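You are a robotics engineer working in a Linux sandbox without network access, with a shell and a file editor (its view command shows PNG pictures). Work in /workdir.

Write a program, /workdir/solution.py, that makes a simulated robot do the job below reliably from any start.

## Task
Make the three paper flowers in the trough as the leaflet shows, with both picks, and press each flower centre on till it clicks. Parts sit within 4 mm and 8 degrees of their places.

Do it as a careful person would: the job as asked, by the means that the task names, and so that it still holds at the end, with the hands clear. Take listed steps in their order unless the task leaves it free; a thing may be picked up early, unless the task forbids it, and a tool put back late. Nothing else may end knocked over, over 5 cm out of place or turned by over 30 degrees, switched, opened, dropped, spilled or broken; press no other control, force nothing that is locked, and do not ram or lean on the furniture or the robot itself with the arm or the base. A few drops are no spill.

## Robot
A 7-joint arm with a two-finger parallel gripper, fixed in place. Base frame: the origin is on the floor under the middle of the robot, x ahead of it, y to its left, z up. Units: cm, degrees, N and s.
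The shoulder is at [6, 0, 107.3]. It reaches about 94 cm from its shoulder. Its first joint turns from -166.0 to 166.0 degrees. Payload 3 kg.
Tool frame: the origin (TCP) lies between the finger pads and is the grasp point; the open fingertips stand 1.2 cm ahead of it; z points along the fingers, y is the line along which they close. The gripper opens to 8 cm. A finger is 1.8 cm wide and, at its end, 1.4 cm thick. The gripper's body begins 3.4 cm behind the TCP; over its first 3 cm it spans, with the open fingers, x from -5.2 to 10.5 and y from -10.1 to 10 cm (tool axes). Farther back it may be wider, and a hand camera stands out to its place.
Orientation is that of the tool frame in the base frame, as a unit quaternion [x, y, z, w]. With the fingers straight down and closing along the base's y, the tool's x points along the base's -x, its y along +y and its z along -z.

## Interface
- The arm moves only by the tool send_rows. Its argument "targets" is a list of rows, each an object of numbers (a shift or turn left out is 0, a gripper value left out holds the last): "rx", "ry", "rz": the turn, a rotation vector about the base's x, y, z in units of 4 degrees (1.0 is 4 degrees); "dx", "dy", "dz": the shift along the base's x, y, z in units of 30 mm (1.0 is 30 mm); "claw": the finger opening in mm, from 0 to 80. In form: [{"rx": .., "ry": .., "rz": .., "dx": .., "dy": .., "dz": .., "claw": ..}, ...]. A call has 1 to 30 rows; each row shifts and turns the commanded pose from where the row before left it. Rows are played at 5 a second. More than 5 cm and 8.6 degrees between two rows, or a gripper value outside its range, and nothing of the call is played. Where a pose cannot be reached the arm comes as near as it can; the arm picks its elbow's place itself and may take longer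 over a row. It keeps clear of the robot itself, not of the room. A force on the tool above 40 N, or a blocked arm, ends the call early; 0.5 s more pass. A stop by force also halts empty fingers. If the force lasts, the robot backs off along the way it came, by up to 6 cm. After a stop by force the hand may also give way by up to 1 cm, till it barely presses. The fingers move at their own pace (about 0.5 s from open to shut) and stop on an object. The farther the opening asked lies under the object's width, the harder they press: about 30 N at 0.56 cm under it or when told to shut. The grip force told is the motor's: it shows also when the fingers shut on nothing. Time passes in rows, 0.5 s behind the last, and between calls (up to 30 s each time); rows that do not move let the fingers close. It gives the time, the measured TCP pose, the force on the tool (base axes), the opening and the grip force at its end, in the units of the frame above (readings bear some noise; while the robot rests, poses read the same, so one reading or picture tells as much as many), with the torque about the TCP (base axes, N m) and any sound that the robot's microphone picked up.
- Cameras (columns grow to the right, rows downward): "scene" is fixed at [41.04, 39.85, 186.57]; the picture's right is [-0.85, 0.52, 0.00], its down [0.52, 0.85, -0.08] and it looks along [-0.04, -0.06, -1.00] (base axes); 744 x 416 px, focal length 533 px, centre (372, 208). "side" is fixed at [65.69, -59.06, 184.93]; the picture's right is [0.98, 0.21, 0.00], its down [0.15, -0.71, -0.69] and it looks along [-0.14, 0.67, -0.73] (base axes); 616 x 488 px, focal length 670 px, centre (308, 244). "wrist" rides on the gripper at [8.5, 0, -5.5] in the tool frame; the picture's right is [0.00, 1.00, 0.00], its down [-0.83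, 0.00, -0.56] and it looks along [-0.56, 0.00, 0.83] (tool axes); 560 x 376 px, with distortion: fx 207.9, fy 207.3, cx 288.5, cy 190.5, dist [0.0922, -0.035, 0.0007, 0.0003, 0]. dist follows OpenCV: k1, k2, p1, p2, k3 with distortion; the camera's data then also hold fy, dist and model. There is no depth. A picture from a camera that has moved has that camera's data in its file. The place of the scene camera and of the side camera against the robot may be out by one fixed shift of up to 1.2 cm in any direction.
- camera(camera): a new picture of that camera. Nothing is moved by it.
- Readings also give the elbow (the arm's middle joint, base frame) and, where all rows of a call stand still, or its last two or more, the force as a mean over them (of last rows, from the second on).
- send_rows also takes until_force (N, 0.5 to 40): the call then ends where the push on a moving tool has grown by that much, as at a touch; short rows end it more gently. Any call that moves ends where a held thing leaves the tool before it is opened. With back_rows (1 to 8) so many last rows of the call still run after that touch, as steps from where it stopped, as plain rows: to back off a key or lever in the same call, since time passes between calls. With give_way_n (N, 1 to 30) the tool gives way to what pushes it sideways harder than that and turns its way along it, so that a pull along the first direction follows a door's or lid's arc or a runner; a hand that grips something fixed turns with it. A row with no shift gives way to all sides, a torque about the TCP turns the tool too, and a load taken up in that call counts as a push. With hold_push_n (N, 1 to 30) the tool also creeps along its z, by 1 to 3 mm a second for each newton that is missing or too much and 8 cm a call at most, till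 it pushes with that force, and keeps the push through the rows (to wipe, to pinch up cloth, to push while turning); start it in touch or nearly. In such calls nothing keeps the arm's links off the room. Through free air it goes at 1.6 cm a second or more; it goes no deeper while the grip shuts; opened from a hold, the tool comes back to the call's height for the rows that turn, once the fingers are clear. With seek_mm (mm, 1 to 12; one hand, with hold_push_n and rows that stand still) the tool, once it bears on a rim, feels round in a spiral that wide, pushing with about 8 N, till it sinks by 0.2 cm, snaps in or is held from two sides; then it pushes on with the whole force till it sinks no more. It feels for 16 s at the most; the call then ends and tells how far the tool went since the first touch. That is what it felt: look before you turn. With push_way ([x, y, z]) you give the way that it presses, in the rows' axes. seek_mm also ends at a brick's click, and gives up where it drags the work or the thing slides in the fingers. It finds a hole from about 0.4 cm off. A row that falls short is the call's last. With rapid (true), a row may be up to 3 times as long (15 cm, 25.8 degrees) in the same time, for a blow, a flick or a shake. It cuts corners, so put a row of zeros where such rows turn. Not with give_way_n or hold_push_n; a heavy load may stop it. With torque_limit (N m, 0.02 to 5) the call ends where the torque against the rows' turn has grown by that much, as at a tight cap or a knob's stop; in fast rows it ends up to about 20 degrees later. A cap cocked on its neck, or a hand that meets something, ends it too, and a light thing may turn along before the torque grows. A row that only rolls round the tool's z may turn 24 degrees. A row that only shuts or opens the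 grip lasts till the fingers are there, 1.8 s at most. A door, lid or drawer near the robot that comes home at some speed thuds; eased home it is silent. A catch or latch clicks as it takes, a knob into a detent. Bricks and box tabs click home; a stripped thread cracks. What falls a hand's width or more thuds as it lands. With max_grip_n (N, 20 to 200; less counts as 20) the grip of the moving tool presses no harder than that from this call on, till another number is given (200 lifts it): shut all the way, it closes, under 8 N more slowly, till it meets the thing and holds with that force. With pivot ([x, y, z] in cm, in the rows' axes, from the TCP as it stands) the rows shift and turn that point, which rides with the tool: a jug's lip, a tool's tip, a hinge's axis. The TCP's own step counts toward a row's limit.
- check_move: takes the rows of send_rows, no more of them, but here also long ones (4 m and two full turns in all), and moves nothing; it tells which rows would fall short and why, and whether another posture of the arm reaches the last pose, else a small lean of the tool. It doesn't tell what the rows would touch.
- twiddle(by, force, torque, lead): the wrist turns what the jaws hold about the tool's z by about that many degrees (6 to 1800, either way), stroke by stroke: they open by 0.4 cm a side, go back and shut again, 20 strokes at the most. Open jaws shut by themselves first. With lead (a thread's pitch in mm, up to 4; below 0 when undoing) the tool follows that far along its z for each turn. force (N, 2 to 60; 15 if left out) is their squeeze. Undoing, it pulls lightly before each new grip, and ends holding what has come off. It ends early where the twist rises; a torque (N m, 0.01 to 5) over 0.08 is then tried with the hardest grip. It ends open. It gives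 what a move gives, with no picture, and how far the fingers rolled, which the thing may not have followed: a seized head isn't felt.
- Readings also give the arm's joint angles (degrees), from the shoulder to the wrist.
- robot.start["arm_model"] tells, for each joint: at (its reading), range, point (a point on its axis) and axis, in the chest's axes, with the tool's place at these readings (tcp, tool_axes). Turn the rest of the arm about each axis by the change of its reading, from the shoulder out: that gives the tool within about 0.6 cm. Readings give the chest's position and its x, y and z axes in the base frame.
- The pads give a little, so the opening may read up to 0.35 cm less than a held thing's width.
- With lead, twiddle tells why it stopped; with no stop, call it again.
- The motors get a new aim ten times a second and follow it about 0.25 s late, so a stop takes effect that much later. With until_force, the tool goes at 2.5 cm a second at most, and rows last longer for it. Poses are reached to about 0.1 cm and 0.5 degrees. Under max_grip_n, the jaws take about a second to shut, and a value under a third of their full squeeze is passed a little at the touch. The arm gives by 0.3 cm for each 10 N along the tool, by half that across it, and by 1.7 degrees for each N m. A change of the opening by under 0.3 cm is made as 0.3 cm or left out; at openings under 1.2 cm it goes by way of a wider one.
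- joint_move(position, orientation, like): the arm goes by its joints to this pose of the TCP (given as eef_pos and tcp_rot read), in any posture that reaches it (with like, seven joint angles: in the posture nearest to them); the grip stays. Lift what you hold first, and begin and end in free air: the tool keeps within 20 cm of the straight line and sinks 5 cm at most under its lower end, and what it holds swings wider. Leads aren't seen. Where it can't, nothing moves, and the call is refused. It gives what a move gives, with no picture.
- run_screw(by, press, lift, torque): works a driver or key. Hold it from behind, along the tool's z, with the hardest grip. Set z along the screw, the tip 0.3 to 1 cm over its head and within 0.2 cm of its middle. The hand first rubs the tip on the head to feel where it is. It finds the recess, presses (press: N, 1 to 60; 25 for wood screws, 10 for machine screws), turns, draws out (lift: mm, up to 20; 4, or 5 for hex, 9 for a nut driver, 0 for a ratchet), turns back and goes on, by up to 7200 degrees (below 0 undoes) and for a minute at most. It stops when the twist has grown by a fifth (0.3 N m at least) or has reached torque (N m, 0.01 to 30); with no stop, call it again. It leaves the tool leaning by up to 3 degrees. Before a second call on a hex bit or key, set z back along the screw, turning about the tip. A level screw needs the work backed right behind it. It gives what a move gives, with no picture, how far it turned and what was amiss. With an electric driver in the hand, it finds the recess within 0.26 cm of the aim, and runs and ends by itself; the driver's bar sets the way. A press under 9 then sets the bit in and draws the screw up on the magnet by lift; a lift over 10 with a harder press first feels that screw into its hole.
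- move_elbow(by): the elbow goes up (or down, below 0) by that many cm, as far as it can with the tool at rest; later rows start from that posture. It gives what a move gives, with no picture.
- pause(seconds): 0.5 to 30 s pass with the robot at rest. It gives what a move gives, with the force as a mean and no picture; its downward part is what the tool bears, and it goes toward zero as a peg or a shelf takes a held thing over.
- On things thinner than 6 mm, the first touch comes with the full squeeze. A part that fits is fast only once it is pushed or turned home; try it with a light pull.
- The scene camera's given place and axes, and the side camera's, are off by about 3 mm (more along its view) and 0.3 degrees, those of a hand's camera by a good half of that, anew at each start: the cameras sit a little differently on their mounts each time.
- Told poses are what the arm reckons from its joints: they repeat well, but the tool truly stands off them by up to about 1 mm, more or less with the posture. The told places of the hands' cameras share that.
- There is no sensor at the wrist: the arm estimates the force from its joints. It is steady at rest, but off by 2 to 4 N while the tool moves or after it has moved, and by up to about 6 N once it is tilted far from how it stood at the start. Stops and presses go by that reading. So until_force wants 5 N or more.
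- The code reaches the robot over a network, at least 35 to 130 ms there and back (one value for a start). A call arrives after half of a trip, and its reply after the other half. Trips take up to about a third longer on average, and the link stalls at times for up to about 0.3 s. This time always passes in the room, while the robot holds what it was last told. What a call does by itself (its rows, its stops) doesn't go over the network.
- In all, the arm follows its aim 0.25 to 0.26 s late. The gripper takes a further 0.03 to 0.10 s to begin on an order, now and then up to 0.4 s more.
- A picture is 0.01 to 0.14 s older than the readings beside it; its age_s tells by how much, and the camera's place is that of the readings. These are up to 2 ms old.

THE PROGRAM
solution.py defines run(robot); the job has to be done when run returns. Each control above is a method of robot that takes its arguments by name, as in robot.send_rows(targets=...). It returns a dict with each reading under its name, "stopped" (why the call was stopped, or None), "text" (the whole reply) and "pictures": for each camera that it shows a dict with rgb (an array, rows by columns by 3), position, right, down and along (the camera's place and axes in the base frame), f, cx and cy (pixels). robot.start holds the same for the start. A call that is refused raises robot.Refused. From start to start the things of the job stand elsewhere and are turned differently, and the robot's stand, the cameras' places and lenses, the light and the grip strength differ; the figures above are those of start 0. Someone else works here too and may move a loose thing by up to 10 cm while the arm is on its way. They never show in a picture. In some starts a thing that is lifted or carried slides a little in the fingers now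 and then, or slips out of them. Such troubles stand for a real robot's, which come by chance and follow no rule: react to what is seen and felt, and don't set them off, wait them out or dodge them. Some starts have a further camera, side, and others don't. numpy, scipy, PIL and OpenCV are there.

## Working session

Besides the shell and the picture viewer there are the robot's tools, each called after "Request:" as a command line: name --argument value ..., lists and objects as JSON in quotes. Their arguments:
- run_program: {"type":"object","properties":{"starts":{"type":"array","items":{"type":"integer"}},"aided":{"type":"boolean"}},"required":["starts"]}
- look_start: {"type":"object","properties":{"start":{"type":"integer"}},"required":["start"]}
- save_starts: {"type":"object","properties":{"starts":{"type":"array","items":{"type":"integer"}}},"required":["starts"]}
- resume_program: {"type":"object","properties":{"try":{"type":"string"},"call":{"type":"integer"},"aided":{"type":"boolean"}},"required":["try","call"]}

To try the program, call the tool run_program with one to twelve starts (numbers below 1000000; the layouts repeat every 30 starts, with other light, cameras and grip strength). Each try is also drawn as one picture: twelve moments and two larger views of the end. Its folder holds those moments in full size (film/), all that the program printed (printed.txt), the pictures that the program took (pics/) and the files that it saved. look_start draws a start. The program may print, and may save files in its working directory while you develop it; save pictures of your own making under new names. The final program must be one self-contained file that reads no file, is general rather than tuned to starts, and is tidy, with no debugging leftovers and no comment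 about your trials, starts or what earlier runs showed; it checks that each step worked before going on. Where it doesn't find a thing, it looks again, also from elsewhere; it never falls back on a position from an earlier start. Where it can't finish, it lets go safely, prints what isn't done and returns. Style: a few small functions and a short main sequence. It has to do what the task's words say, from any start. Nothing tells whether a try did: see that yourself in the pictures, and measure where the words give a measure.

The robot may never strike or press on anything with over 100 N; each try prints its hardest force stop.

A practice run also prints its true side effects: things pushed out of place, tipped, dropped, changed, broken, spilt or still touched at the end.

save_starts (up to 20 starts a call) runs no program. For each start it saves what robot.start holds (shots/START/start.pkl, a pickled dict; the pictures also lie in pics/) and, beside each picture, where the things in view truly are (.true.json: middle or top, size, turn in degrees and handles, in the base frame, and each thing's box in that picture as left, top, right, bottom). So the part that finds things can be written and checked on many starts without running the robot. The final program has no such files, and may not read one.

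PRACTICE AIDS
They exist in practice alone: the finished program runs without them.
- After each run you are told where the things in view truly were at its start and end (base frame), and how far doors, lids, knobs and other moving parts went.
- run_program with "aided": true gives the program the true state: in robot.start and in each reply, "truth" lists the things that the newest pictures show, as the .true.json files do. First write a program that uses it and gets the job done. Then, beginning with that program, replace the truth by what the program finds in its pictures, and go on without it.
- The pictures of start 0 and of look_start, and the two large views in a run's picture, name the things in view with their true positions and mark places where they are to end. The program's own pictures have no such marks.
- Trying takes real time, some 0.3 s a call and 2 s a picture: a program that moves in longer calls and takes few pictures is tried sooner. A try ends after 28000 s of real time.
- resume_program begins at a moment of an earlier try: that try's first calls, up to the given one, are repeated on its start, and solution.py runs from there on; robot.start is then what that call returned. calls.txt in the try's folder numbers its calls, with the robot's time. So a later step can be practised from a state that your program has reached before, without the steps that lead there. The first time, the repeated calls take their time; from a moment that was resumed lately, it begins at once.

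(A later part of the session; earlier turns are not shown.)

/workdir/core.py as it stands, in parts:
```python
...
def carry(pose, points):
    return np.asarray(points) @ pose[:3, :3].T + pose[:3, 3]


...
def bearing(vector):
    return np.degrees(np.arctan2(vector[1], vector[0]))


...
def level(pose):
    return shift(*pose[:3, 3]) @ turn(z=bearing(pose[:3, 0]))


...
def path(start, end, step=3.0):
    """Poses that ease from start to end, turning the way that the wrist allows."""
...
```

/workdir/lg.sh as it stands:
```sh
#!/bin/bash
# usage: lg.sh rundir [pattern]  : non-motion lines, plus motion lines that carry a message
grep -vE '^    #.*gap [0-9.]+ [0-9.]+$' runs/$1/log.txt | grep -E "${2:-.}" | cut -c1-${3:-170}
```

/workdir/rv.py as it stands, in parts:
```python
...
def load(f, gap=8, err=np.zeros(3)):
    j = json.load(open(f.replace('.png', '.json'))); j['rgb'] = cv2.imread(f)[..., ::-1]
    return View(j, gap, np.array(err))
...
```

```bash
cd /workdir; ./lg.sh 036_start61 'table|trough 0.*truth|PLAN|TROUBLE|found' | tail -22; ./lg.sh 036_start78 'table|PLAN|TROUBLE|found' | head -40
```

```text
#493 PLAN white ring 35.00 None
#493 PLAN white ring 35.00 None
#493 PLAN white ring 35.00 None
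#493 PLAN white ring 35.00 None
#493 PLAN white ring 35.00 None
TROUBLE no room to take the white ring
 p143 found white ring 0.90 [30.54 58.07 76.3 ] yaw 20.6 tilt 1.9 | err [0.04 0.05 0.02] yaw -0.4 true tilt 0
#505 PLAN white ring 35.00 None
#505 PLAN white ring 35.00 None
#505 PLAN white ring 35.00 None
#505 PLAN white ring 35.00 None
#505 PLAN white ring 35.00 None
#505 PLAN white ring 35.00 None
TROUBLE no room to take the white ring
 p147 found white ring 0.90 [30.55 58.05 76.26] yaw 20.4 tilt 2.1 | err [ 0.05  0.03 -0.01] yaw -0.6 true tilt 0
#517 PLAN white ring 35.00 None
#517 PLAN white ring 35.00 None
#517 PLAN white ring 35.00 None
#517 PLAN white ring 35.00 None
#517 PLAN white ring 35.00 None
#517 PLAN white ring 35.00 None
TROUBLE no room to take the white ring
table [46.81 41.98 75.  ] yaw -124.0 tilt 0.0 [10.62 45.71 75.  ] yaw -45.0 tilt 59.3 [73.45 21.99 74.97] yaw 137.0 tilt 0.0 [27.07 71.63 75.  ] yaw 135.2 tilt 0.0 [-0.11
 p4 found red pick 0.55 [74.41 21.3  75.49] yaw 137.0 tilt 0.0 | err [ 0.11 -0.1   0.05] yaw -0.0 true tilt 0
 p4 found teal pick 0.69 [69.06 26.48 75.49] yaw 137.0 tilt 0.0 | err [ 0.16 -0.02  0.05] yaw -0.0 true tilt 0
 p4 found dark green stem 0.22 [83.17 25.98 75.49] yaw 137.0 tilt 0.0 | err [ 0.47  0.08 -0.01] yaw -0.0 true tilt 0
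 p4 found light brown stem 0.52 [73.23 34.7  75.49] yaw 137.0 tilt 0.0 | err [ 0.03 -0.1   0.04] yaw -0.0 true tilt 0
 p4 found light green stem 0.37 [77.99 30.27 75.49] yaw 137.0 tilt 0.0 | err [-0.01 -0.03 -0.01] yaw -0.0 true tilt 0
#22 PLAN red pick 1.55 heading 47 lean 7
 p12 found teal pick 0.65 [69.04 26.61 75.5 ] yaw 137.0 tilt 0.0 | err [0.14 0.11 0.06] yaw -0.0 true tilt 0
 p12 found dark green stem 0.26 [83.19 25.97 75.5 ] yaw 137.0 tilt 0.0 | err [0.49 0.07 0.  ] yaw 0.0 true tilt 0
 p12 found light brown stem 0.54 [73.54 35.03 75.5 ] yaw 137.0 tilt 0.0 | err [0.34 0.23 0.05] yaw 0.0 true tilt 0
 p12 found light green stem 0.39 [78.2  30.34 75.5 ] yaw 137.0 tilt 0.0 | err [0.2  0.04 0.  ] yaw 0.0 true tilt 0
#61 PLAN teal pick 1.98 heading 47 lean 14
 p21 found dark green stem 0.23 [83.22 25.99 75.5 ] yaw 137.0 tilt 0.0 | err [ 0.52  0.09 -0.  ] yaw 0.0 true tilt 0
 p21 found light brown stem 0.55 [73.57 35.05 75.5 ] yaw 137.0 tilt 0.0 | err [0.37 0.25 0.05] yaw 0.0 true tilt 0
 p21 found light green stem 0.37 [78.04 30.28 75.5 ] yaw 137.0 tilt 0.0 | err [ 0.04 -0.02 -0.  ] yaw 0.0 true tilt 0
#96 PLAN dark green stem 1.71 heading 17 lean 14
 p29 found light brown stem 0.53 [73.56 35.05 75.5 ] yaw 136.9 tilt 0.0 | err [0.36 0.25 0.05] yaw -0.0 true tilt 0
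 p29 found light green stem 0.38 [78.22 30.36 75.5 ] yaw 136.9 tilt 0.0 | err [0.22 0.06 0.  ] yaw -0.0 true tilt 0
#125 PLAN light brown stem 0.39 heading 62 lean 0
 p37 found light green stem 0.36 [78.02 30.23 75.51] yaw 136.9 tilt 0.0 | err [ 0.02 -0.07  0.01] yaw -0.0 true tilt 0
#157 PLAN light green stem 0.80 heading 62 lean 7
 p47 found green leaves 0.73 [26.9  59.31 76.3 ] yaw 125.0 tilt 0.0 | err [ 0.1  -0.09  0.08] yaw -0.0 true tilt 0
 p47 found green leaves 0.70 [20.87 65.32 76.3 ] yaw 140.1 tilt 0.0 | err [ 0.07 -0.08  0.08] yaw 0.1 true tilt 0
 p47 found green leaves 0.63 [14.84 71.31 76.3 ] yaw 154.8 tilt 0.0 | err [ 0.04 -0.09  0.08] yaw -0.2 true tilt 0
 p47 found pink ring 0.90 [33.22 77.7  76.3 ] yaw 14.5 tilt 0.0 | err [ 0.12 -0.1  -0.02] yaw -0.5 true tilt 0
 p47 found yellow ring 0.86 [27.21 83.65 76.3 ] yaw 27.4 tilt 0.0 | err [ 0.11 -0.15 -0.02] yaw 0.4 true tilt 0
 p47 found blue ring 0.69 [39.26 71.71 76.3 ] yaw 27.0 tilt 0.0 | err [ 0.15  0.06 -0.02] yaw 0.0 true tilt 0
 p47 found white ring 0.93 [32.89 65.34 76.3 ] yaw 15.4 tilt 0.0 | err [ 0.09 -0.06  0.03] yaw 0.4 true tilt 0
 p47 found orange ring 0.82 [26.88 71.34 76.3 ] yaw -0.2 tilt 0.0 | err [ 0.08 -0.06  0.03] yaw -0.2 true tilt 0
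 p47 found purple ring 0.90 [20.87 77.28 76.3 ] yaw 27.4 tilt 0.0 | err [ 0.13 -0.08  0.03] yaw 0.4 true tilt 0
#194 PLAN green leaves 35.00 None
#194 PLAN green leaves 35.00 None
#194 PLAN green leaves 35.00 None
#194 PLAN green leaves 35.00 None
#194 PLAN green leaves 35.00 None
#194 PLAN green leaves 35.00 None
TROUBLE no room to take the green leaves
 p49 found green leaves 0.00 None 
 p51 found green leaves 0.00 None 
 p53 found green leaves 0.38 [26.86 59.32 76.25] yaw 124.9 tilt 3.1 | err [ 0.08 -0.1   0.02] yaw -0.1 true tilt 0
```

```bash
cd /workdir; python3 -c "
from PIL import Image
a=[Image.open(f'shots/{s}/pics/000_scene.png') if __import__('os').path.exists(f'shots/{s}/pics/000_scene.png') else None for s in (1,18)]
print(a)
import glob; print(glob.glob('shots/1/*'), glob.glob('shots/1/pics/*'))
a=[Image.open(glob.glob(f'runs/036_start{s}/d*_table.jpg')[0]) for s in (61,78)]
im=Image.new('RGB',(1120,752*2)); im.paste(a[0],(0,0)); im.paste(a[1],(0,752)); im.resize((840,1128)).save('tmp/v.png')
"
```

```text
[<PIL.PngImagePlugin.PngImageFile image mode=RGB size=744x416 at 0x7F97825416A0>, <PIL.PngImagePlugin.PngImageFile image mode=RGB size=744x416 at 0x7F97826F1F90>]
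['shots/1/start.pkl', 'shots/1/pics'] ['shots/1/pics/000_wrist.true.json', 'shots/1/pics/000_scene.png', 'shots/1/pics/000_side.true.json', 'shots/1/pics/000_wrist.json', 'shots/1/pics/000_scene.json', 'shots/1/pics/000_scene.true.json', 'shots/1/pics/000_wrist.png', 'shots/1/pics/000_side.json', 'shots/1/pics/000_side.png']
```

View /workdir/tmp/v.png

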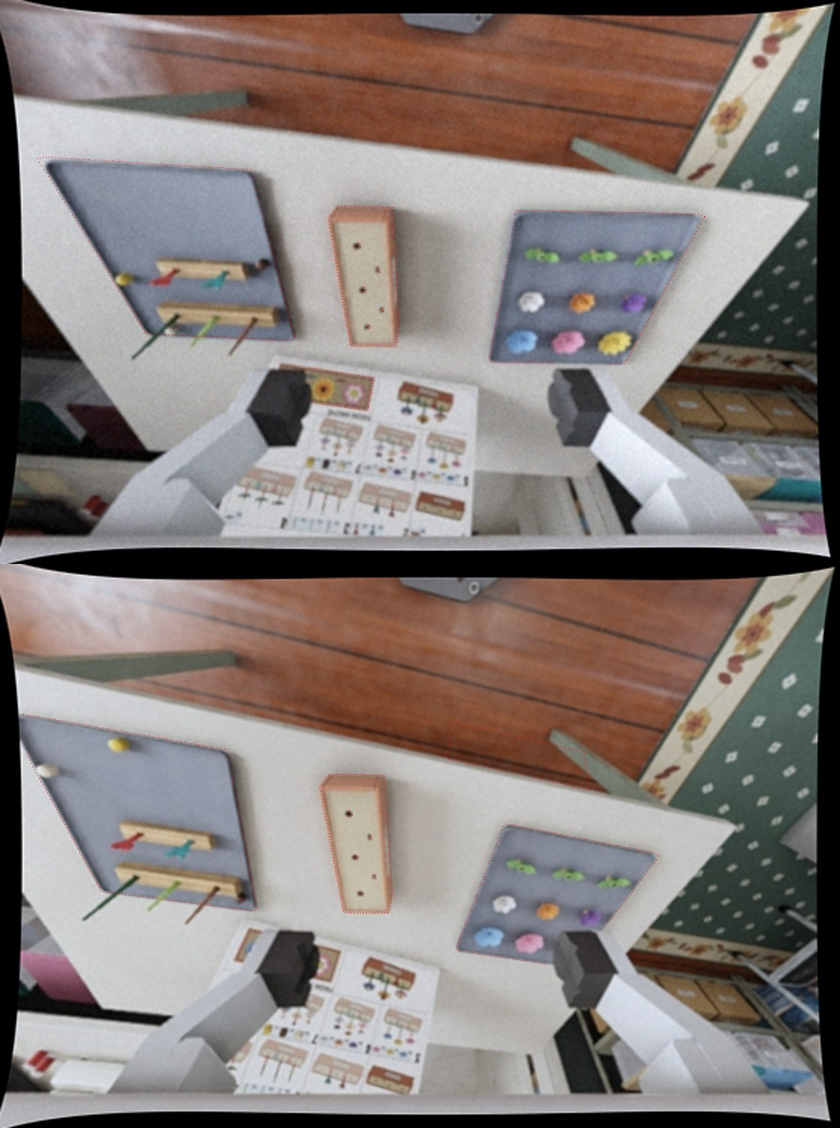

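```bash
cd /workdir; grep -h '^table' runs/036_start*/log.txt | cut -c1-100;  ./lg.sh 036_start61 'PLAN|TROUBLE|sits|check' | head -42 | tail -16;  ./lg.sh 036_start61 'found' | tail -12; python3 -c "
import pickle,numpy as np
L=pickle.load(open('tmp/lay.pkl','rb'))
from core import *
np.set_printoptions(suppress=True,precision=1)
for s in range(30):
    d=L[s]; mid=d['trough'][:3,3]; l=d['leaflet'][1]
    print(s, '%.2f'%d['leaflet'][0], l[:2,3], round(bearing(l[:3,0])), 'trough', mid[:2], round(bearing(d['trough'][:3,0])), 'racks yaw', round(bearing(d['racks'][:3,0])), 'rel', carry(inv(level(l)),mid)[:2], carry(inv(level(l)),d['racks'][:3,3])[:2])
"
```

```text
table [48.97 38.76 75.  ] yaw -129.2 tilt 0.0 [63.51 56.05 75.  ] yaw -51.3 tilt 59.3 [70.39 19.34 7
table [56.49 33.71 75.  ] yaw 179.6 tilt 0.0 [66.61 56.16 75.  ] yaw -39.1 tilt 59.3 [79.83 15.92 74
table [61.91 -2.66 74.99] yaw 137.3 tilt 0.0 [80.72  0.71 75.  ] yaw -94.7 tilt 59.3 [ 61.31 -35.29 
table [43.78 36.84 75.  ] yaw 128.8 tilt 0.0 [26.28 24.32 75.  ] yaw -45.1 tilt 59.3 [67.95 16.77 74
table [43.85 36.81 75.  ] yaw 128.8 tilt 0.0 [62.25 48.81 75.  ] yaw -46.1 tilt 59.3 [67.96 16.76 74
table [48.95 39.56 75.  ] yaw 8.5 tilt 0.0 [66.92 49.98 75.01] yaw -40.6 tilt 59.3 [72.51 16.33 74.9
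table [51.87 45.23 75.  ] yaw 144.1 tilt 0.0 [67.23 58.37 75.  ] yaw -44.9 tilt 59.3 [73.89 22.06 74
table [53.13 32.86 74.99] yaw 163.2 tilt 0.0 [70.04 45.94 75.  ] yaw -39.8 tilt 59.3 [75.43 11.12 74
table [49.03 50.7  75.  ] yaw -125.9 tilt 0.0 [10.02 46.23 75.  ] yaw -44.9 tilt 59.3 [72.6  24.04 7
table [46.81 41.98 75.  ] yaw -124.0 tilt 0.0 [10.62 45.71 75.  ] yaw -45.0 tilt 59.3 [73.45 21.99 7
table [50.67 39.7  74.99] yaw 54.8 tilt 0.0 [66.64 48.32 75.  ] yaw -50.8 tilt 59.3 [75.89 10.75 74.
 p86 check green leaves 0.76 [44.62 32.54 81.09] yaw -108.2 tilt 0.8 | err [0.02 0.03 0.07] yaw -0.2 true tilt 0
sits green leaves 0.14 1.7
#308 PLAN pink ring 0.32 heading 110 lean 0
 p96 check pink ring 0.95 [54.06 44.15 83.41] yaw -127.8 tilt 2.3 | err [-0.02  0.05  0.09] yaw 0.2 true tilt 3
sits pink ring 0.11 1.2
#343 PLAN yellow ring 1.27 heading 123 lean 7
 p105 check yellow ring 0.98 [49.27 38.33 86.49] yaw -127.4 tilt 2.6 | err [-0.1   0.03  0.17] yaw -0.4 true tilt 3
sits yellow ring -0.06 4.6
 p108 check yellow ring 0.97 [49.27 38.36 86.48] yaw -132.1 tilt 2.8 | err [-0.1   0.06  0.16] yaw -0.1 true tilt 3
sits yellow ring 0.01 -0.1
#390 PLAN blue ring 0.68 heading 123 lean 0
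 p116 check blue ring 0.95 [44.67 32.52 84.88] yaw -128.2 tilt 2.8 | err [0.04 0.05 0.07] yaw 0.8 true tilt 3
sits blue ring 0.04 1.7
#421 PLAN white ring 35.00 None
#421 PLAN white ring 35.00 None
#421 PLAN white ring 35.00 None
 p109 found purple ring 0.77 [17.34 68.8  76.3 ] yaw 29.5 tilt 0.0 | err [0.01 0.14 0.02] yaw -3.5 true tilt 0
 p117 found white ring 0.90 [30.62 58.07 76.3 ] yaw 21.0 tilt 0.0 | err [0.12 0.07 0.03] yaw 0.0 true tilt 0
 p117 found orange ring 0.79 [24.03 63.46 76.3 ] yaw 5.8 tilt 0.0 | err [0.13 0.06 0.03] yaw -0.2 true tilt 0
 p117 found purple ring 0.86 [17.37 68.87 76.3 ] yaw 31.9 tilt 0.0 | err [0.04 0.21 0.02] yaw -1.1 true tilt 0
 p119 found white ring 0.89 [30.54 58.08 76.29] yaw 20.8 tilt 1.7 | err [0.05 0.06 0.01] yaw -0.2 true tilt 0
 p123 found white ring 0.91 [30.53 58.08 76.3 ] yaw 21.0 tilt 1.6 | err [0.04 0.07 0.03] yaw -0.0 true tilt 0
 p127 found white ring 0.91 [30.53 58.08 76.26] yaw 20.7 tilt 1.7 | err [ 0.04  0.06 -0.01] yaw -0.3 true tilt 0
 p131 found white ring 0.91 [30.55 58.07 76.25] yaw 20.5 tilt 1.2 | err [ 0.06  0.06 -0.03] yaw -0.5 true tilt 0
 p135 found white ring 0.90 [30.54 58.08 76.28] yaw 20.9 tilt 2.0 | err [0.05 0.06 0.01] yaw -0.1 true tilt 0
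 p139 found white ring 0.90 [30.55 58.09 76.23] yaw 20.5 tilt 1.8 | err [ 0.06  0.07 -0.04] yaw -0.5 true tilt 0
 p143 found white ring 0.90 [30.54 58.07 76.3 ] yaw 20.6 tilt 1.9 | err [0.04 0.05 0.02] yaw -0.4 true tilt 0
 p147 found white ring 0.90 [30.55 58.05 76.26] yaw 20.4 tilt 2.1 | err [ 0.05  0.03 -0.01] yaw -0.6 true tilt 0
0 0.88 [61.2 45.3] -49 trough [50.8 32.3] -110 racks yaw 135 rel [  3.1 -16.4] [ 35.6 -16.1]
1 0.85 [63.  55.9] -51 trough [48.9 38.6] -129 racks yaw 139 rel [  4.7 -21.8] [ 32.8 -17.2]
2 0.87 [61.6 53.6] -49 trough [46.2 40.2] 167 racks yaw 130 rel [ -0.1 -20.4] [ 31.  -19.1]
3 0.83 [65.1 50.1] -45 trough [53.8 40.3] 171 racks yaw 134 rel [ -1.  -14.9] [ 30.3 -20.4]
4 0.87 [71.  48.1] -48 trough [51.1 31.4] 161 racks yaw 136 rel [ -1.1 -25.9] [ 31.3 -19.4]
5 0.85 [65.3 54.7] -45 trough [46.4 41.6] 22 racks yaw 132 rel [ -3.9 -22.7] [ 28.4 -18.4]
6 0.85 [62.3 53.1] -47 trough [45.9 35. ] -126 racks yaw 135 rel [  1.8 -24.4] [ 29.5 -19.3]
7 0.79 [56.9 56.9] -45 trough [45.6 47. ] -130 racks yaw 146 rel [ -1. -15.] [ 30.3 -18.6]
8 0.75 [57.2 49.2] -45 trough [46.5 32.7] -154 racks yaw 136 rel [  3.9 -19.3] [ 29.  -19.2]
9 0.86 [69.  47.2] -47 trough [56.1 28. ] 70 racks yaw 131 rel [  5.1 -22.6] [ 30.3 -18.1]
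10 0.78 [75.1 50.7] -41 trough [56.4 33.7] 180 racks yaw 142 rel [ -2.8 -25.2] [ 25.9 -22.9]
11 0.85 [81.4  1.2] -94 trough [62.1 -2.7] 137 racks yaw 90 rel [  5.4 -18.9] [ 38.1 -16.9]
12 0.83 [62.2 49.8] -46 trough [43.8 37. ] 129 racks yaw 134 rel [ -3.5 -22.1] [ 27.2 -18.5]
13 0.91 [66.9 50.3] -41 trough [48.9 39.6] 8 racks yaw 130 rel [ -6.6 -19.9] [ 26.1 -21.8]
14 0.78 [68.5 58.4] -45 trough [51.9 45.1] 144 racks yaw 141 rel [ -2.5 -21.1] [ 28.9 -22.2]
15 0.86 [71.4 46.8] -39 trough [53.4 32.9] 163 racks yaw 135 rel [ -5.  -22.2] [ 26.  -24.6]
16 0.24 [ 2.2 41.9] -45 trough [38.4 32.1] -50 racks yaw 138 rel [32.5 18.8] [64.5 24.8]
17 0.89 [67.1 59. ] -47 trough [49.1 50.6] -126 racks yaw 138 rel [ -6.1 -18.9] [ 29.1 -19.9]
18 0.73 [66.5 59.6] -55 trough [46.7 42.1] -124 racks yaw 137 rel [  2.9 -26.3] [ 34.3 -16. ]
19 0.86 [72.7 50.1] -43 trough [58.3 39.9] -81 racks yaw 127 rel [ -3.7 -17.3] [ 27.1 -22. ]
20 0.78 [67.8 48.9] -51 trough [50.7 39.9] 55 racks yaw 135 rel [ -3.8 -18.9] [ 34.1 -17.5]
21 0.75 [65.5 42.5] -49 trough [49.  37.5] -126 racks yaw 136 rel [ -7.1 -15.7] [ 29.3 -17.9]
22 0.29 [50.5 56.9] -45 trough [47.6 36. ] 57 racks yaw 138 rel [ 12.8 -16.7] [ 35.7 -18.6]
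23 0.89 [66.1 48.6] -45 trough [55.7 35.9] 149 racks yaw 137 rel [  1.7 -16.3] [ 34.2 -17.6]
24 0.89 [74.8 58.4] -42 trough [60.8 48.8] -74 racks yaw 138 rel [ -4.1 -16.5] [ 26.4 -23.3]
25 0.76 [74.4 55.9] -44 trough [60.6 45.5] 63 racks yaw 134 rel [ -2.6 -17. ] [ 27.3 -22.2]
26 0.78 [70.4 52. ] -47 trough [59.1 41. ] -151 racks yaw 133 rel [  0.3 -15.7] [ 27.1 -17.7]
27 0.87 [69.7 46.5] -43 trough [52.9 36.3] 6 racks yaw 137 rel [ -5.2 -19. ] [ 27.2 -19.2]
28 0.88 [70.5 41.7] -47 trough [56.7 24.8] 52 racks yaw 131 rel [  2.9 -21.6] [ 30.2 -20.6]
29 0.88 [74.6 48. ] -43 trough [64.3 34.3] -177 racks yaw 134 rel [  1.7 -17. ] [ 31.4 -19.2]
```

```bash
cd /workdir; awk '/PLAN teal pick/{f=1} f' runs/036_start77/log.txt | cut -c1-165 | grep -vE 'found|tray' | head -95
```

```text
#60 PLAN teal pick 16.81 heading 49 lean 21
    #61 t62 n10 [62.78 32.73 91.64] h49 e[ 0.08 -0.04 -0.06] F[-1.2, -0.8, -1.3] gap 3.63 0.1
    #62 t64 n3 [62.74 32.73 84.88] h49 e[ 0.04 -0.04 -0.11] F[1.1, 0.6, -0.2] gap 3.63 0.2
 p13 close teal pick 0.97 [67.97 28.18 75.49] yaw 137.5 tilt 0.2 | err [-0.02 -0.    0.05] yaw -0.5 true tilt 0
    #64 t65 n3 [68.01 28.18 84.96] h49 e[ 0.05  0.03 -0.03] F[-1.6, 0.5, 0.2] gap 3.63 0.0
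    #65 t66 n1 [68.01 28.17 84.96] h49 e[ 0.05  0.02 -0.03] F[-1.3, 0.8, 0.4] gap 3.63 0.0
 p14 close teal pick 0.97 [68.01 28.2  75.46] yaw 137.7 tilt 0.1 | err [0.01 0.   0.02] yaw -0.3 true tilt 0
    #67 t67 n1 [68.06 28.2  82.89] h48 e[ 0.05  0.   -0.07] F[-0.1, -0.1, -0.1] gap 3.63 0.0
    #68 t68 n3 [68.04 28.15 80.91] h48 e[ 0.03 -0.05 -0.05] F[0.2, -1.1, 0.7] gap 3.63 0.0
    #69 t71 n9 [68.03 28.21 80.89] h48 e[ 0.02  0.01 -0.07] F[-0.1, -1.4, 0.1] gap 3.63 0.1
    #70 t72 n1 [68.03 28.2  80.89] h48 e[ 0.02  0.   -0.07] F[-0.3, -1.6, 0.2] gap 2.67 21.5
 p15 rest teal pick 0.99 [2.08 0.01 5.05] change [0.09 0.01 0.  ] | err [-0.04 -0.06 -0.11] yaw -0.6 true tilt 0
    #72 t74 n4 [68.02 28.21 83.93] h48 e[ 0.01  0.01 -0.03] F[0.6, -0.4, 1.3] gap 2.67 22.5
    #75 t75 n4 [68.   28.22 95.44] h48 e[-0.01  0.02 -0.11] F[0.6, -0.2, 0.0] gap 2.67 22.1
    #76 t80 n23 [70.39 12.75 95.49] h96 e[ 0.    0.03 -0.06] F[1.8, -1.9, 0.8] gap 2.67 22.7
    #77 t82 n6 [70.44 12.77 80.01] h96 e[ 0.05  0.05 -0.09] F[1.9, -1.7, 1.1] gap 2.67 21.8
    #78 t84 n7 [70.42 12.68 78.06] h96 e[ 0.03 -0.04 -0.04] F[-0.7, -3.0, 2.6] gap 2.67 21.8
    #79 t85 n1 [70.42 12.69 78.07] h96 e[ 0.03 -0.03 -0.03] F[-0.5, -3.0, 2.7] gap 3.66 0.0
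    #80 t87 n4 [70.41 12.73 81.05] h96 e[ 0.02  0.01 -0.05] F[0.9, -2.4, 2.8] gap 3.66 0.1
    #81 t88 n4 [70.42 12.69 91.65] h96 e[ 0.03 -0.03 -0.05] F[2.0, -1.6, 0.9] gap 3.66 0.0
    #82 t95 n30 [68.38  9.27 94.83] h-25 e[ 0.04  0.   -0.06] F[-1.4, -0.4, 0.3] gap 8.01 0.0
    #83 t96 n4 [68.36  9.11 94.96] h-28 e[ 0.09 -0.04 -0.04] F[-0.6, -0.1, -0.4] gap 8.01 0.0
    #85 t100 n15 [68.66  5.76 94.92] h42 e[-0.01  0.   -0.08] F[-1.1, -0.7, 1.3] gap 8.01 0.0
    #87 t104 n14 [72.74  9.37 91.6 ] h-26 e[ 0.01 -0.01 -0.1 ] F[1.1, -0.9, 1.7] gap 8.01 0.0
    #88 t106 n3 [72.75  9.39 82.91] h-26 e[ 0.02  0.01 -0.09] F[0.4, -1.1, 2.0] gap 8.01 0.1
    #90 t107 n3 [72.74  9.37 91.66] h-26 e[ 0.01 -0.01 -0.04] F[0.8, 0.3, -0.4] gap 8.01 0.0
    #91 t110 n15 [72.32 12.13 91.69] h44 e[ 0.03  0.   -0.01] F[-0.4, -1.6, 2.3] gap 8.01 0.1
    #92 t112 n3 [72.35 12.11 82.99] h44 e[ 0.06 -0.02 -0.01] F[0.4, 0.5, 1.4] gap 8.01 0.0
 p19 close teal pick 0.92 [70.96  7.6  75.49] yaw -173.1 tilt 86.9 | err [ 0.02 -0.06  0.05] yaw 1.9 true tilt 90
#99 PLAN teal pick 4.75 heading 97 lean 35
    #101 t114 n3 [72.31 12.15 91.6 ] h44 e[ 0.02  0.02 -0.1 ] F[-0.1, -0.7, -0.4] gap 8.01 0.1
    #102 t118 n18 [63.47 11.71 91.7 ] h97 e[0.05 0.03 0.  ] F[0.7, -0.4, 0.8] gap 3.6 0.1
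    #103 t120 n4 [63.47 11.64 80.93] h96 e[ 0.05 -0.04 -0.09] F[1.8, -0.5, 1.6] gap 3.6 0.0
 p20 close teal pick 0.91 [70.99  7.66 75.49] yaw -172.8 tilt 87.0 | err [ 0.04 -0.01  0.04] yaw 2.2 true tilt 90
    #105 t121 n3 [70.41 12.53 80.96] h96 e[ 0.04  0.02 -0.06] F[-0.3, -0.6, 0.4] gap 3.6 0.1
    #106 t122 n1 [70.4  12.54 80.96] h97 e[ 0.03  0.03 -0.06] F[-0.6, -1.4, 1.2] gap 3.6 0.0
 p21 close teal pick 0.83 [70.88  7.61 75.58] yaw -174.1 tilt 87.8 | err [-0.02 -0.04  0.09] yaw 0.9 true tilt 90
    #108 t123 n1 [70.42 12.57 78.98] h96 e[ 0.06  0.01 -0.04] F[0.8, -2.9, 2.2] gap 3.6 0.1
    #109 t124 n2 [70.41 12.53 77.44] h96 e[ 0.05 -0.03 -0.08] F[0.9, 0.4, 1.9] gap 3.6 0.1
    #110 t127 n9 [70.44 12.55 77.46] h96 e[ 0.08 -0.01 -0.06] F[1.7, -0.4, 2.5] gap 3.6 0.0
    #111 t129 n7 [70.43 12.58 77.02] h96 e[0. 0. 0.] F[2.3, -0.8, 5.3] gap 3.6 0.1 stopped in row 7: the force on the tool changed by as much as was asked; the comma
    #112 t130 n1 [70.43 12.58 77.02] h96 e[0. 0. 0.] F[2.5, -1.0, 4.7] gap 2.64 22.3
 p22 rest teal pick 0.98 [3.36 0.09 4.08] change [ 0.15  0.09 -0.  ] | err [ 0.01 -0.06  0.08] yaw -0.2 true tilt 90
    #114 t132 n4 [70.38 12.55 80.04] h96 e[-0.05 -0.03  0.02] F[0.9, -1.8, 1.6] gap 2.64 21.9
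    #116 t134 n5 [70.4  12.53 94.64] h96 e[-0.03 -0.05  0.06] F[0.1, -1.3, 0.3] gap 2.64 22.2
    #117 t138 n17 [46.21 47.28 98.01] h50 e[-0.03 -0.05  0.01] F[1.7, -1.1, 2.3] gap 2.64 22.5
 p23 held teal pick 0.93 [3.28 0.07 4.19] change [-0.08 -0.02  0.11] [ 0.33 -1.27  0.05] | err [-0.14 -0.11 -0.03] yaw -0.2 true tilt 54
 p23 base trough 0.90 [49.03 50.58 74.94] yaw -125.8 tilt 0.0 | err [-0.07 -0.02 -0.05] yaw 0.2 true tilt 0
    #119 t144 n30 [46.13 48.04 94.7 ] h145 e[-0.05  0.01  0.01] F[-2.5, 1.7, 1.9] gap 2.64 21.8
    #120 t146 n3 [46.2  48.07 85.73] h145 e[0.02 0.04 0.  ] F[-3.3, 1.5, 0.2] gap 2.64 22.1
    #121 t148 n9 [46.16 47.97 85.71] h145 e[-0.02 -0.06 -0.02] F[-0.9, 1.3, 1.0] gap 2.64 22.1
 p24 held teal pick 0.86 [3.23 0.08 4.28] change [-0.06  0.    0.09] [-0.15 -0.92 -0.12] | err [-0.08 -0.02 -0.09] yaw -0.7 true tilt 3
 p24 base trough 0.84 [49.02 50.58 75.07] yaw -125.8 tilt 0.2 | err [-0.08 -0.02  0.09] yaw 0.2 true tilt 0
miss [0.14 0.   0.12] [-0.66 -1.06 -0.14]
    #123 t151 n9 [46.3  47.98 85.85] h145 e[-0.02 -0.05  0.  ] F[-1.8, 0.6, 1.0] gap 2.64 22.1
 p25 held teal pick 0.86 [3.02 0.07 4.5 ] change [-0.21 -0.    0.23] [-0.09 -3.17 -0.19] | err [-0.17  0.04 -0.03] yaw -0.5 true tilt 3
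 p25 base trough 0.83 [49.02 50.58 75.08] yaw -125.8 tilt 0.2 | err [-0.08 -0.03  0.09] yaw 0.2 true tilt 0
miss [ 0.25 -0.16 -0.04] [-2.57 -3.6  -0.36]
    #125 t154 n9 [46.18 48.11 85.88] h144 e[-0.06  0.02 -0.04] F[-1.3, 1.4, 0.7] gap 2.64 21.9
 p26 held teal pick 0.87 [2.96 0.06 4.57] change [-0.06 -0.01  0.07] [ 0.09 -0.89 -0.  ] | err [-0.14  0.11 -0.06] yaw -0.1 true tilt 8
 p26 base trough 0.85 [49.03 50.58 75.07] yaw -125.8 tilt 0.2 | err [-0.07 -0.02  0.08] yaw 0.2 true tilt 0
miss [ 0.09 -0.13 -0.01] [-0.69 -0.79  0.25]
    #127 t156 n9 [46.31 47.93 85.85] h144 e[-0.02 -0.03 -0.06] F[-3.8, 0.9, -0.6] gap 2.64 21.8
 p27 held teal pick 0.87 [2.95 0.06 4.57] change [-0.01 -0.    0.01] [ 0.09 -0.13  0.08] | err [-0.22  0.06 -0.08] yaw -0.2 true tilt 8
 p27 base trough 0.84 [49.03 50.58 75.08] yaw -125.8 tilt 0.1 | err [-0.07 -0.03  0.1 ] yaw 0.2 true tilt 0
miss [-0.02  0.01  0.02] [-0.77 -0.89  0.39]
    #129 t158 n9 [46.26 48.01 84.71] h144 e[0. 0. 0.] F[-1.1, 0.7, 3.4] gap 2.64 22.2 stopped in row 5: the force on the tool changed by as much as was asked; the co
    #130 t159 n2 [46.37 47.84 85.95] h144 e[ 0.06 -0.13  0.02] F[-2.3, 2.0, 1.1] gap 2.64 21.7
TROUBLE the teal pick did not go in
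 p28 held teal pick 0.88 [2.9  0.08 4.61] change [-0.05  0.02  0.04] [-0.03 -0.7   0.22] | err [-0.25  0.2  -0.11] yaw -0.3 true tilt 9
    #132 t161 n6 [46.36 47.94 94.5 ] h145 e[ 0.05 -0.03  0.  ] F[-1.8, 0.1, 1.3] gap 2.64 21.9
    #134 t162 n2 [46.29 47.95 98.11] h145 e[-0.02 -0.02  0.  ] F[-2.1, 0.6, 1.5] gap 2.64 21.6
    #135 t169 n29 [46.3  47.22 98.17] h50 e[ 0.07 -0.07  0.06] F[0.0, -0.6, 1.1] gap 2.64 22.1
    #136 t170 n1 [46.27 47.23 98.01] h50 e[ 0.04 -0.06  0.01] F[0.1, -0.3, 0.8] gap 2.64 21.5
 p29 held teal pick 0.94 [2.96 0.08 4.54] change [ 0.06  0.   -0.08] [0.06 0.89 0.17] | err [ 0.03  0.08 -0.17] yaw -0.2 true tilt 55
 p29 base trough 0.90 [49.02 50.59 75.01] yaw -125.8 tilt 0.0 | err [-0.08 -0.01  0.02] yaw 0.2 true tilt 0
    #138 t176 n29 [46.2  47.95 98.02] h145 e[ 0.01 -0.07 -0.02] F[-1.4, 0.5, 2.7] gap 2.64 22.1
    #139 t178 n5 [46.23 47.92 85.94] h145 e[ 0.04 -0.1   0.05] F[-2.3, 1.3, 0.8] gap 2.64 21.7
    #140 t180 n9 [46.27 47.98 85.88] h145 e[ 0.08 -0.04 -0.01] F[-0.3, 1.2, 0.3] gap 2.64 22.1
 p30 held teal pick 0.89 [2.95 0.08 4.56] change [-0.01  0.    0.03] [ 0.04 -0.21 -0.01] | err [-0.14  0.15 -0.12] yaw -0.6 true tilt 9
 p30 base trough 0.86 [49.02 50.58 75.05] yaw -125.7 tilt 0.1 | err [-0.08 -0.02  0.06] yaw 0.3 true tilt 0
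miss [-0.04  0.05  0.03] [-0.07 -0.18 -0.11]
    #142 t183 n9 [46.12 48.02 85.94] h145 e[-0.03 -0.05  0.02] F[-1.1, 0.2, -0.7] gap 2.64 21.8
 p31 held teal pick 0.88 [2.89 0.08 4.62] change [-0.06  0.    0.06] [-0.02 -0.88 -0.1 ] | err [-0.21  0.11 -0.11] yaw -0.5 true tilt 9
 p31 base trough 0.86 [49.03 50.59 75.07] yaw -125.8 tilt 0.1 | err [-0.07 -0.01  0.08] yaw 0.2 true tilt 0
miss [ 0.17 -0.02 -0.06] [-0.64 -0.86 -0.27]
    #144 t186 n9 [46.34 48.04 85.86] h145 e[ 0.02 -0.01  0.  ] F[-1.7, 0.7, -0.8] gap 2.64 21.7
 p32 held teal pick 0.86 [2.94 0.08 4.57] change [ 0.06 -0.   -0.05] [0.02 0.81 0.05] | err [-0.18  0.08 -0.13] yaw -0.5 true tilt 9
 p32 base trough 0.87 [49.02 50.58 75.06] yaw -125.7 tilt 0.1 | err [-0.08 -0.02  0.08] yaw 0.3 true tilt 0
miss [-0.1   0.01  0.05] [-0.14 -0.23 -0.18]
    #146 t188 n9 [46.27 47.99 85.92] h145 e[ 0.05 -0.07  0.01] F[-1.1, 0.5, 0.4] gap 2.64 21.9
 p33 held teal pick 0.90 [2.88 0.08 4.63] change [-0.06 -0.    0.06] [ 0.05 -0.85  0.03] | err [-0.28  0.16 -0.03] yaw -0.6 true tilt 9
 p33 base trough 0.86 [49.02 50.58 75.08] yaw -125.7 tilt 0.1 | err [-0.08 -0.03  0.1 ] yaw 0.3 true tilt 0
miss [ 0.04  0.01 -0.03] [-0.65 -0.92 -0.12]
    #148 t191 n9 [46.3  48.01 85.91] h145 e[ 0.04 -0.06  0.03] F[-0.4, 1.5, 1.0] gap 2.64 22.6
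```

```bash
cd /workdir; grep -B24 "was not felt" runs/036_start72/log.txt | cut -c1-125 | sed -E 's/ e\[[^]]*\]//'; echo; grep -B9 -A22 "did not go in" runs/036_start73/log.txt | cut -c1-150; echo;  grep -B9 -A3 "did not go in" runs/036_start75/log.txt | cut -c1-150
```

```text
    #478 t593 n1 [19.12 70.28 78.07] h115 F[0.7, 0.7, 1.2] gap 3.91 0.1
    #479 t594 n1 [19.12 70.28 78.07] h115 F[0.7, 0.7, 1.2] gap 3.91 0.0
    #480 t595 n1 [19.12 70.28 78.06] h115 F[0.8, 0.6, 1.2] gap 4.4 0.2
    #481 t596 n1 [19.12 70.28 78.06] h115 F[0.7, 0.6, 1.1] gap 3.91 0.0
    #482 t596 n1 [19.12 70.28 78.06] h115 F[0.8, 0.7, 1.2] gap 3.91 0.0
    #483 t597 n1 [19.12 70.28 78.06] h115 F[0.7, 0.6, 1.2] gap 4.4 0.0
    #484 t598 n1 [19.11 70.28 78.06] h115 F[0.7, 0.6, 1.2] gap 3.91 0.0
    #485 t599 n1 [19.12 70.28 78.07] h115 F[0.7, 0.7, 1.1] gap 3.91 0.0
    #486 t600 n1 [19.12 70.28 78.07] h115 F[0.6, 0.7, 1.1] gap 4.4 0.1
    #487 t601 n1 [19.12 70.28 78.07] h115 F[0.7, 0.7, 1.1] gap 3.91 0.0
    #488 t601 n1 [19.12 70.28 78.07] h115 F[0.6, 0.7, 1.1] gap 3.91 0.0
    #489 t602 n1 [19.12 70.28 78.07] h115 F[0.7, 0.7, 1.2] gap 4.4 0.1
    #490 t603 n1 [19.12 70.28 78.07] h115 F[0.7, 0.7, 1.1] gap 3.91 0.1
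    #491 t604 n1 [19.11 70.28 78.07] h115 F[0.7, 0.7, 1.1] gap 3.91 0.0
    #492 t605 n1 [19.12 70.28 78.07] h115 F[0.6, 0.7, 1.2] gap 4.4 0.1
    #493 t606 n1 [19.12 70.28 78.07] h115 F[0.7, 0.7, 1.1] gap 3.91 0.1
    #494 t607 n1 [19.12 70.28 78.07] h115 F[0.7, 0.7, 1.2] gap 3.91 0.0
    #495 t608 n1 [19.12 70.28 78.07] h115 F[0.6, 0.8, 1.2] gap 4.4 0.0
    #496 t609 n1 [19.12 70.28 78.06] h115 F[0.6, 0.7, 1.2] gap 3.91 0.0
    #497 t610 n1 [19.12 70.28 78.07] h115 F[0.6, 0.8, 1.1] gap 3.91 0.0
    #498 t610 n1 [19.12 70.28 78.07] h115 F[0.6, 0.8, 1.1] gap 4.4 0.1
    #499 t611 n1 [19.12 70.28 78.06] h115 F[0.6, 0.8, 1.1] gap 3.91 0.1
    #500 t612 n1 [19.12 70.28 78.07] h115 F[0.7, 0.7, 1.1] gap 3.91 0.1
    #501 t613 n1 [19.12 70.28 78.07] h115 F[0.6, 0.7, 1.2] gap 4.4 0.1
TROUBLE the purple ring was not felt

    #270 t366 n9 [56.16 41.16 88.28] h29 e[-0.02  0.01 -0.14] F[1.6, -1.0, 1.4] gap 1.34 21.4
    #271 t368 n9 [56.18 41.15 88.43] h29 e[0.   0.   0.01] F[1.6, -0.8, 0.3] gap 1.34 20.6
 p71 held green leaves 0.73 [0.35 0.03 0.96] change [ 0. -0.  0.] [-0.35  0.19  0.07] | err [-0.2  -0.05  0.05] yaw -0.7 true tilt 1
 p71 base trough 0.89 [49.36 40.44 74.04] yaw 8.5 tilt 0.0 | err [ 0.46  0.84 -0.94] yaw 0.5 true tilt 0
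 p71 stem light brown stem 0.54 [56.68 42.15 76.12] yaw 8.6 tilt 5.5 | err [ 0.15  0.41 -0.95] yaw -0.0 true tilt 0
miss [-0.06  0.03 -0.1 ] [ 0.55 -2.04 -0.77]
    #273 t371 n9 [56.06 41.19 88.34] h28 e[-0.03  0.02  0.02] F[2.3, -1.5, 0.8] gap 1.34 20.6
    #274 t373 n14 [56.1  41.22 85.9 ] h28 e[0. 0. 0.] F[1.7, -2.6, 2.5] gap 1.34 21.4 stopped in row 9: the force on the tool changed by as much as wa
    #275 t374 n3 [56.04 41.12 88.24] h28 e[-0.05 -0.05 -0.08] F[3.0, -0.9, 0.5] gap 1.34 21.1
TROUBLE the green leaves did not go in
 p72 held green leaves 0.84 [0.35 0.02 0.95] change [ 0.   -0.01 -0.  ] [-0.69 -0.04 -0.49] | err [-0.2  -0.08  0.08] yaw 0.1 true tilt 2
    #277 t376 n5 [56.04 41.09 94.44] h28 e[-0.05 -0.08 -0.06] F[2.2, -2.2, -0.5] gap 1.34 20.9
    #283 t380 n10 [46.15 37.43 97.98] h43 e[-0.05 -0.06 -0.02] F[1.9, -2.3, 0.3] gap 1.34 20.8
 p73 held green leaves 0.92 [0.35 0.02 0.95] change [-0.   -0.01 -0.  ] [-0.07  0.01  0.22] | err [-0.17 -0.02  0.16] yaw 0.3 true tilt 30
 p73 base trough 0.80 [48.95 39.75 74.43] yaw 8.6 tilt 0.0 | err [ 0.05  0.15 -0.56] yaw 0.6 true tilt 0
 p73 stem light brown stem 0.93 [56.26 41.47 76.51] yaw 8.9 tilt 4.2 | err [-0.34 -0.07 -0.56] yaw 0.0 true tilt 0
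    #285 t383 n10 [55.44 40.84 91.65] h28 e[-0.05 -0.05 -0.05] F[3.1, -2.1, -0.3] gap 1.34 20.6
    #286 t384 n1 [55.47 40.87 88.79] h28 e[-0.02 -0.02  0.02] F[1.7, -1.5, -0.2] gap 1.34 21.0
    #287 t386 n9 [55.46 40.84 88.74] h28 e[-0.03 -0.05 -0.03] F[0.6, 0.1, 1.0] gap 1.34 20.8
 p74 held green leaves 0.87 [0.35 0.01 0.95] change [ 0. -0. -0.] [-0.34  0.02 -0.05] | err [-0.22 -0.06  0.05] yaw 0.0 true tilt 2
 p74 base trough 0.69 [48.87 39.85 74.76] yaw 8.5 tilt 0.0 | err [-0.03  0.25 -0.22] yaw 0.5 true tilt 0
 p74 stem light brown stem 0.62 [56.2  41.55 76.85] yaw 8.8 tilt 3.0 | err [-0.26  0.03 -0.21] yaw -0.0 true tilt 0
miss [0.3  0.18 0.35] [ 0.06  0.12 -0.53]
    #289 t389 n9 [55.83 41.04 89.05] h28 e[ 0.04 -0.03 -0.07] F[2.4, -1.9, 2.2] gap 1.34 20.7
 p75 held green leaves 0.93 [0.35 0.01 0.95] change [-0. -0. -0.] [-0.22 -0.05  0.25] | err [-0.26 -0.07  0.09] yaw -0.1 true tilt 2
 p75 base trough 0.71 [48.85 39.82 74.8 ] yaw 8.6 tilt 0.0 | err [-0.05  0.22 -0.18] yaw 0.6 true tilt 0
 p75 stem light brown stem 0.70 [56.18 41.52 76.89] yaw 8.9 tilt 1.8 | err [-0.18  0.07 -0.17] yaw -0.0 true tilt 0
miss [0.12 0.09 0.07] [-0.26  0.01 -0.37]
    #291 t391 n9 [55.87 41.11 89.12] h28 e[-0.04 -0.05 -0.07] F[3.6, -2.1, -0.6] gap 1.34 21.2
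 p76 held green leaves 0.91 [0.35 0.01 0.95] change [ 0. -0.  0.] [-0.22  0.01 -0.02] | err [-0.18 -0.11  0.05] yaw 0.1 true tilt 2
 p76 base trough 0.66 [48.86 39.81 74.8 ] yaw 8.5 tilt 0.0 | err [-0.04  0.21 -0.19] yaw 0.5 true tilt 0
 p76 stem light brown stem 0.77 [56.19 41.5  76.88] yaw 8.8 tilt 1.1 | err [-0.09  0.1  -0.17] yaw 0.0 true tilt 0

 p182 stem light brown stem 0.43 [45.97 34.5  77.13] yaw 163.8 tilt 0.9 | err [-0.21 -0.01  0.08] yaw 0.0 true tilt 0
miss [-0.2  -0.04  0.02] [-0.02  0.23 -0.3 ]
    #658 t890 n9 [45.76 34.37 89.88] h73 e[-0.04 -0.05 -0.05] F[-1.8, -0.7, 1.9] gap 1.46 23.5
 p183 held cream centre 0.88 [-0.04 -0.04  1.48] change [-0.   -0.   -0.01] [ 0.11  0.   -0.09] 
 p183 base trough 0.98 [53.29 32.93 75.06] yaw 163.4 tilt 0.0 | err [-0.11  0.03  0.08] yaw 0.4 true tilt 0
 p183 stem light brown stem 0.47 [45.95 34.51 77.16] yaw 163.9 tilt 1.1 | err [-0.24 -0.03  0.11] yaw 0.0 true tilt 0
miss [-0.01 -0.04  0.  ] [ 0.01  0.33 -0.34]
    #660 t892 n5 [45.8  34.38 88.81] h73 e[0. 0. 0.] F[-2.6, -0.2, 1.4] gap 1.46 23.3 stopped in row 5: the force on the tool changed by as much as wa
    #661 t893 n2 [45.8  34.4  89.95] h73 e[0.01 0.02 0.02] F[-2.2, -0.3, -1.1] gap 1.46 23.6
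TROUBLE the cream centre did not go in
 p184 held cream centre 0.89 [-0.04 -0.04  1.47] change [-0.    0.   -0.01] [ 0.04  0.   -0.14] 
    #663 t894 n4 [45.73 34.38 94.53] h73 e[-0.06  0.    0.03] F[-4.5, -0.5, -1.2] gap 1.46 23.6
    #664 t897 n10 [48.54 29.13 92.03] h28 e[-0.   -0.    0.06] F[-2.3, 2.6, -0.1] gap 1.46 23.5
```

```bash
cd /workdir; grep -E "base trough|PLAN" runs/036_start73/log.txt | awk '/p6[0-9]|p7[0-2]|PLAN green/' | cut -c1-120; cat tmp/pinch.py; python3 tmp/pinch.py 036 | cut -c1-200 | tail -45
```

```text
#172 PLAN green leaves 1.68 heading 130 lean 0
#202 PLAN green leaves 0.45 heading 145 lean 0
 p60 base trough 0.82 [48.93 39.56 75.11] yaw 8.6 tilt 0.0 | err [ 0.03 -0.04  0.12] yaw 0.6 true tilt 0
 p61 base trough 0.84 [48.95 39.58 74.99] yaw 8.5 tilt 0.1 | err [ 0.05 -0.02  0.  ] yaw 0.5 true tilt 0
#240 PLAN green leaves 1.43 heading 160 lean 7
 p66 base trough 0.80 [49.33 40.22 74.28] yaw 8.6 tilt 0.0 | err [ 0.43  0.62 -0.71] yaw 0.6 true tilt 0
 p67 base trough 0.58 [49.45 40.47 73.78] yaw 8.8 tilt 0.1 | err [ 0.55  0.87 -1.21] yaw 0.8 true tilt 0
 p68 base trough 0.49 [50.09 40.48 73.47] yaw 8.5 tilt 0.0 | err [ 1.19  0.88 -1.52] yaw 0.5 true tilt 0
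 p69 base trough 0.65 [50.3  40.6  73.48] yaw 8.5 tilt 0.0 | err [ 1.4  1.  -1.5] yaw 0.5 true tilt 0
 p70 base trough 0.91 [49.3  40.31 74.2 ] yaw 9.2 tilt 0.3 | err [ 0.41  0.71 -0.79] yaw 1.2 true tilt 0
 p71 base trough 0.89 [49.36 40.44 74.04] yaw 8.5 tilt 0.0 | err [ 0.46  0.84 -0.94] yaw 0.5 true tilt 0
import re, glob, sys
for d in sorted(sum([glob.glob(f'runs/{p}*') for p in sys.argv[1:]], [])):
    L = open(d + '/log.txt').read().split('\n')
    for i, l in enumerate(L):
        if ' rest ' in l and 'ring' in l:
            j = i - 1
            while j > 0 and ' n9 ' not in L[j] and ' n10 ' not in L[j]: j -= 1
            seq = [re.search(r'gap ([\d.]+) ([\d.]+)(.*)', x) for x in L[j + 1:i] if 'gap' in x]
            after = [re.search(r'gap ([\d.]+) ([\d.]+)(.*)', x) for x in L[i + 1:i + 4] if 'gap' in x]
            f = lambda m: f"{m[1]}/{m[2]}" + ('C' if 'crack' in m[3] else '') + ('L' if 'left' in m[3] else '')
            print(l.split()[2].ljust(7), d[5:], ' '.join(map(f, seq)), '|', ' '.join(map(f, after)))
pink    036_start61 5.32/1.7 5.3/1.0 | 5.3/1.0 5.3/1.1 5.3/1.5
yellow  036_start61 5.34/2.6 5.3/0.8 | 5.3/1.1 5.3/0.6 5.3/0.9
blue    036_start61 5.28/0.6 5.28/1.2 | 5.28/0.5 5.28/0.9 5.28/0.9
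pink    036_start70 5.33/1.4 5.33/1.5 | 5.33/1.4 5.33/1.4 5.33/1.4
yellow  036_start70 5.35/1.8 5.33/1.3 | 5.33/1.5 5.33/1.9 5.33/1.1
blue    036_start70 5.12/2.0 5.14/1.2 | 5.14/1.5 5.14/1.5 5.14/1.1
white   036_start70 3.95/0.6 3.95/0.4 | 3.95/1.2 3.95/0.7 3.95/0.6
orange  036_start70 3.97/0.8 3.97/0.6 | 3.97/1.0 3.97/0.7 3.97/0.5
purple  036_start70 3.8/0.6 3.8/1.4 | 3.8/1.4 3.8/1.2 3.8/1.7
pink    036_start71 5.33/2.5 5.31/2.0 | 5.31/1.5 5.31/1.7 5.31/1.6
yellow  036_start71 5.33/1.6 5.33/1.2 | 5.33/1.3 5.33/1.4 5.33/1.8
blue    036_start71 5.13/1.4 5.13/1.7 | 5.13/1.6 5.13/1.5 5.13/1.8
white   036_start71 3.91/0.2 3.94/1.3 | 3.94/0.8 3.94/0.9 3.94/0.9
orange  036_start71 3.81/4.5 3.8/4.1 | 3.8/4.7 3.8/4.0 3.8/4.1
purple  036_start71 3.8/1.2 3.8/0.8 | 3.8/1.3 3.8/0.8 3.8/1.3
pink    036_start72 5.33/3.6 5.3/1.3 | 5.3/1.2 5.3/1.0 5.3/1.1
yellow  036_start72 5.52/0.6 5.52/1.2 | 5.52/0.7 5.52/1.2 5.52/1.5
blue    036_start72 5.3/0.6 5.3/1.2 | 5.3/0.8 5.3/0.7 5.3/1.0
white   036_start72 3.94/1.6 3.94/1.6 | 3.94/1.9 3.94/1.9 3.94/1.6
orange  036_start72 4.03/0.0 4.03/0.1 4.53/0.2 3.94/1.2 3.94/1.1 | 3.94/0.7 3.94/1.4 3.94/0.3
purple  036_start72 3.81/1.1 3.81/1.5 | 3.81/1.1 3.81/1.1 3.81/1.0
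pink    036_start73 5.35/2.8 5.3/1.4 | 5.3/0.7 5.3/1.8 5.3/1.0
yellow  036_start73 5.46/1.2 5.46/0.9 | 5.46/1.3 5.46/0.8 5.46/0.4
blue    036_start73 5.3/0.8 5.28/0.5 | 5.28/0.4 5.28/0.3 5.28/0.4
white   036_start73 3.94/1.6 3.94/0.9 | 3.94/0.9 3.94/1.0 3.94/0.8
orange  036_start73 3.94/1.2 3.94/1.3 | 3.94/1.2 3.94/0.9 3.94/1.0
purple  036_start73 3.83/1.1 3.83/0.7 | 3.83/0.5 3.83/0.2 3.83/0.8
pink    036_start74 5.5/0.1L 5.5/0.0 6.12/0.0 5.3/2.3 5.26/1.6 | 5.26/1.3 5.26/1.7 5.26/1.8
yellow  036_start74 5.66/0.1 5.66/0.0 6.12/0.0 5.5/0.9 5.46/1.2 | 5.5/0.7 5.46/0.6 5.5/0.9
blue    036_start74 5.3/1.1 5.3/0.6 | 5.3/0.3 5.3/0.3 5.3/0.9
white   036_start74 3.94/1.2 3.94/1.1 | 3.94/0.6 3.94/1.2 3.94/1.0
orange  036_start74 4.02/0.0 4.02/0.0 4.49/0.1 3.98/1.2 3.98/2.0 | 3.98/2.4 3.98/2.0 3.98/1.8
purple  036_start74 3.78/1.2 3.78/1.3 | 3.78/1.7 3.78/1.5 3.78/1.9
pink    036_start75 5.69/0.3 5.72/0.2 6.11/0.1 5.43/0.5 5.43/0.6 | 5.43/0.9 5.43/1.1 5.43/0.4
yellow  036_start75 5.62/0.0 5.62/0.0 6.11/0.1 5.43/0.9 5.43/0.5 | 5.43/1.2 5.43/0.9 5.43/0.7
blue    036_start75 5.15/1.9 5.12/1.4 | 5.12/1.5 5.12/2.0 5.12/1.3
white   036_start75 3.93/1.1 3.93/1.0 | 3.93/0.9 3.93/1.2 3.93/1.1
orange  036_start75 3.95/1.7 3.95/1.9 | 3.95/2.1 3.95/2.1 3.95/1.7
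purple  036_start75 3.82/0.4 3.82/0.3 4.32/0.0 3.77/1.5 3.77/2.2 | 3.77/1.7 3.77/1.8 3.77/2.1
pink    036_start80 5.45/0.6L 5.45/1.0 | 5.45/1.1 5.45/0.5 5.45/0.7
yellow  036_start80 5.51/1.0 5.51/1.0 | 5.51/1.2 5.51/0.9 5.51/0.9
blue    036_start80 5.31/0.6 5.31/0.7 | 5.31/0.6 5.31/0.3 5.31/0.5
white   036_start80 3.8/4.1 3.8/3.8 | 3.8/3.9 3.8/3.9 3.8/3.3
orange  036_start80 4.09/0.0 4.09/0.0 4.49/0.0 3.92/1.3 3.92/1.2 | 3.94/1.4 3.94/1.0 3.94/1.1
purple  036_start80 3.8/1.8 3.77/1.3 | 3.77/1.2 3.77/1.1 3.77/1.7
```

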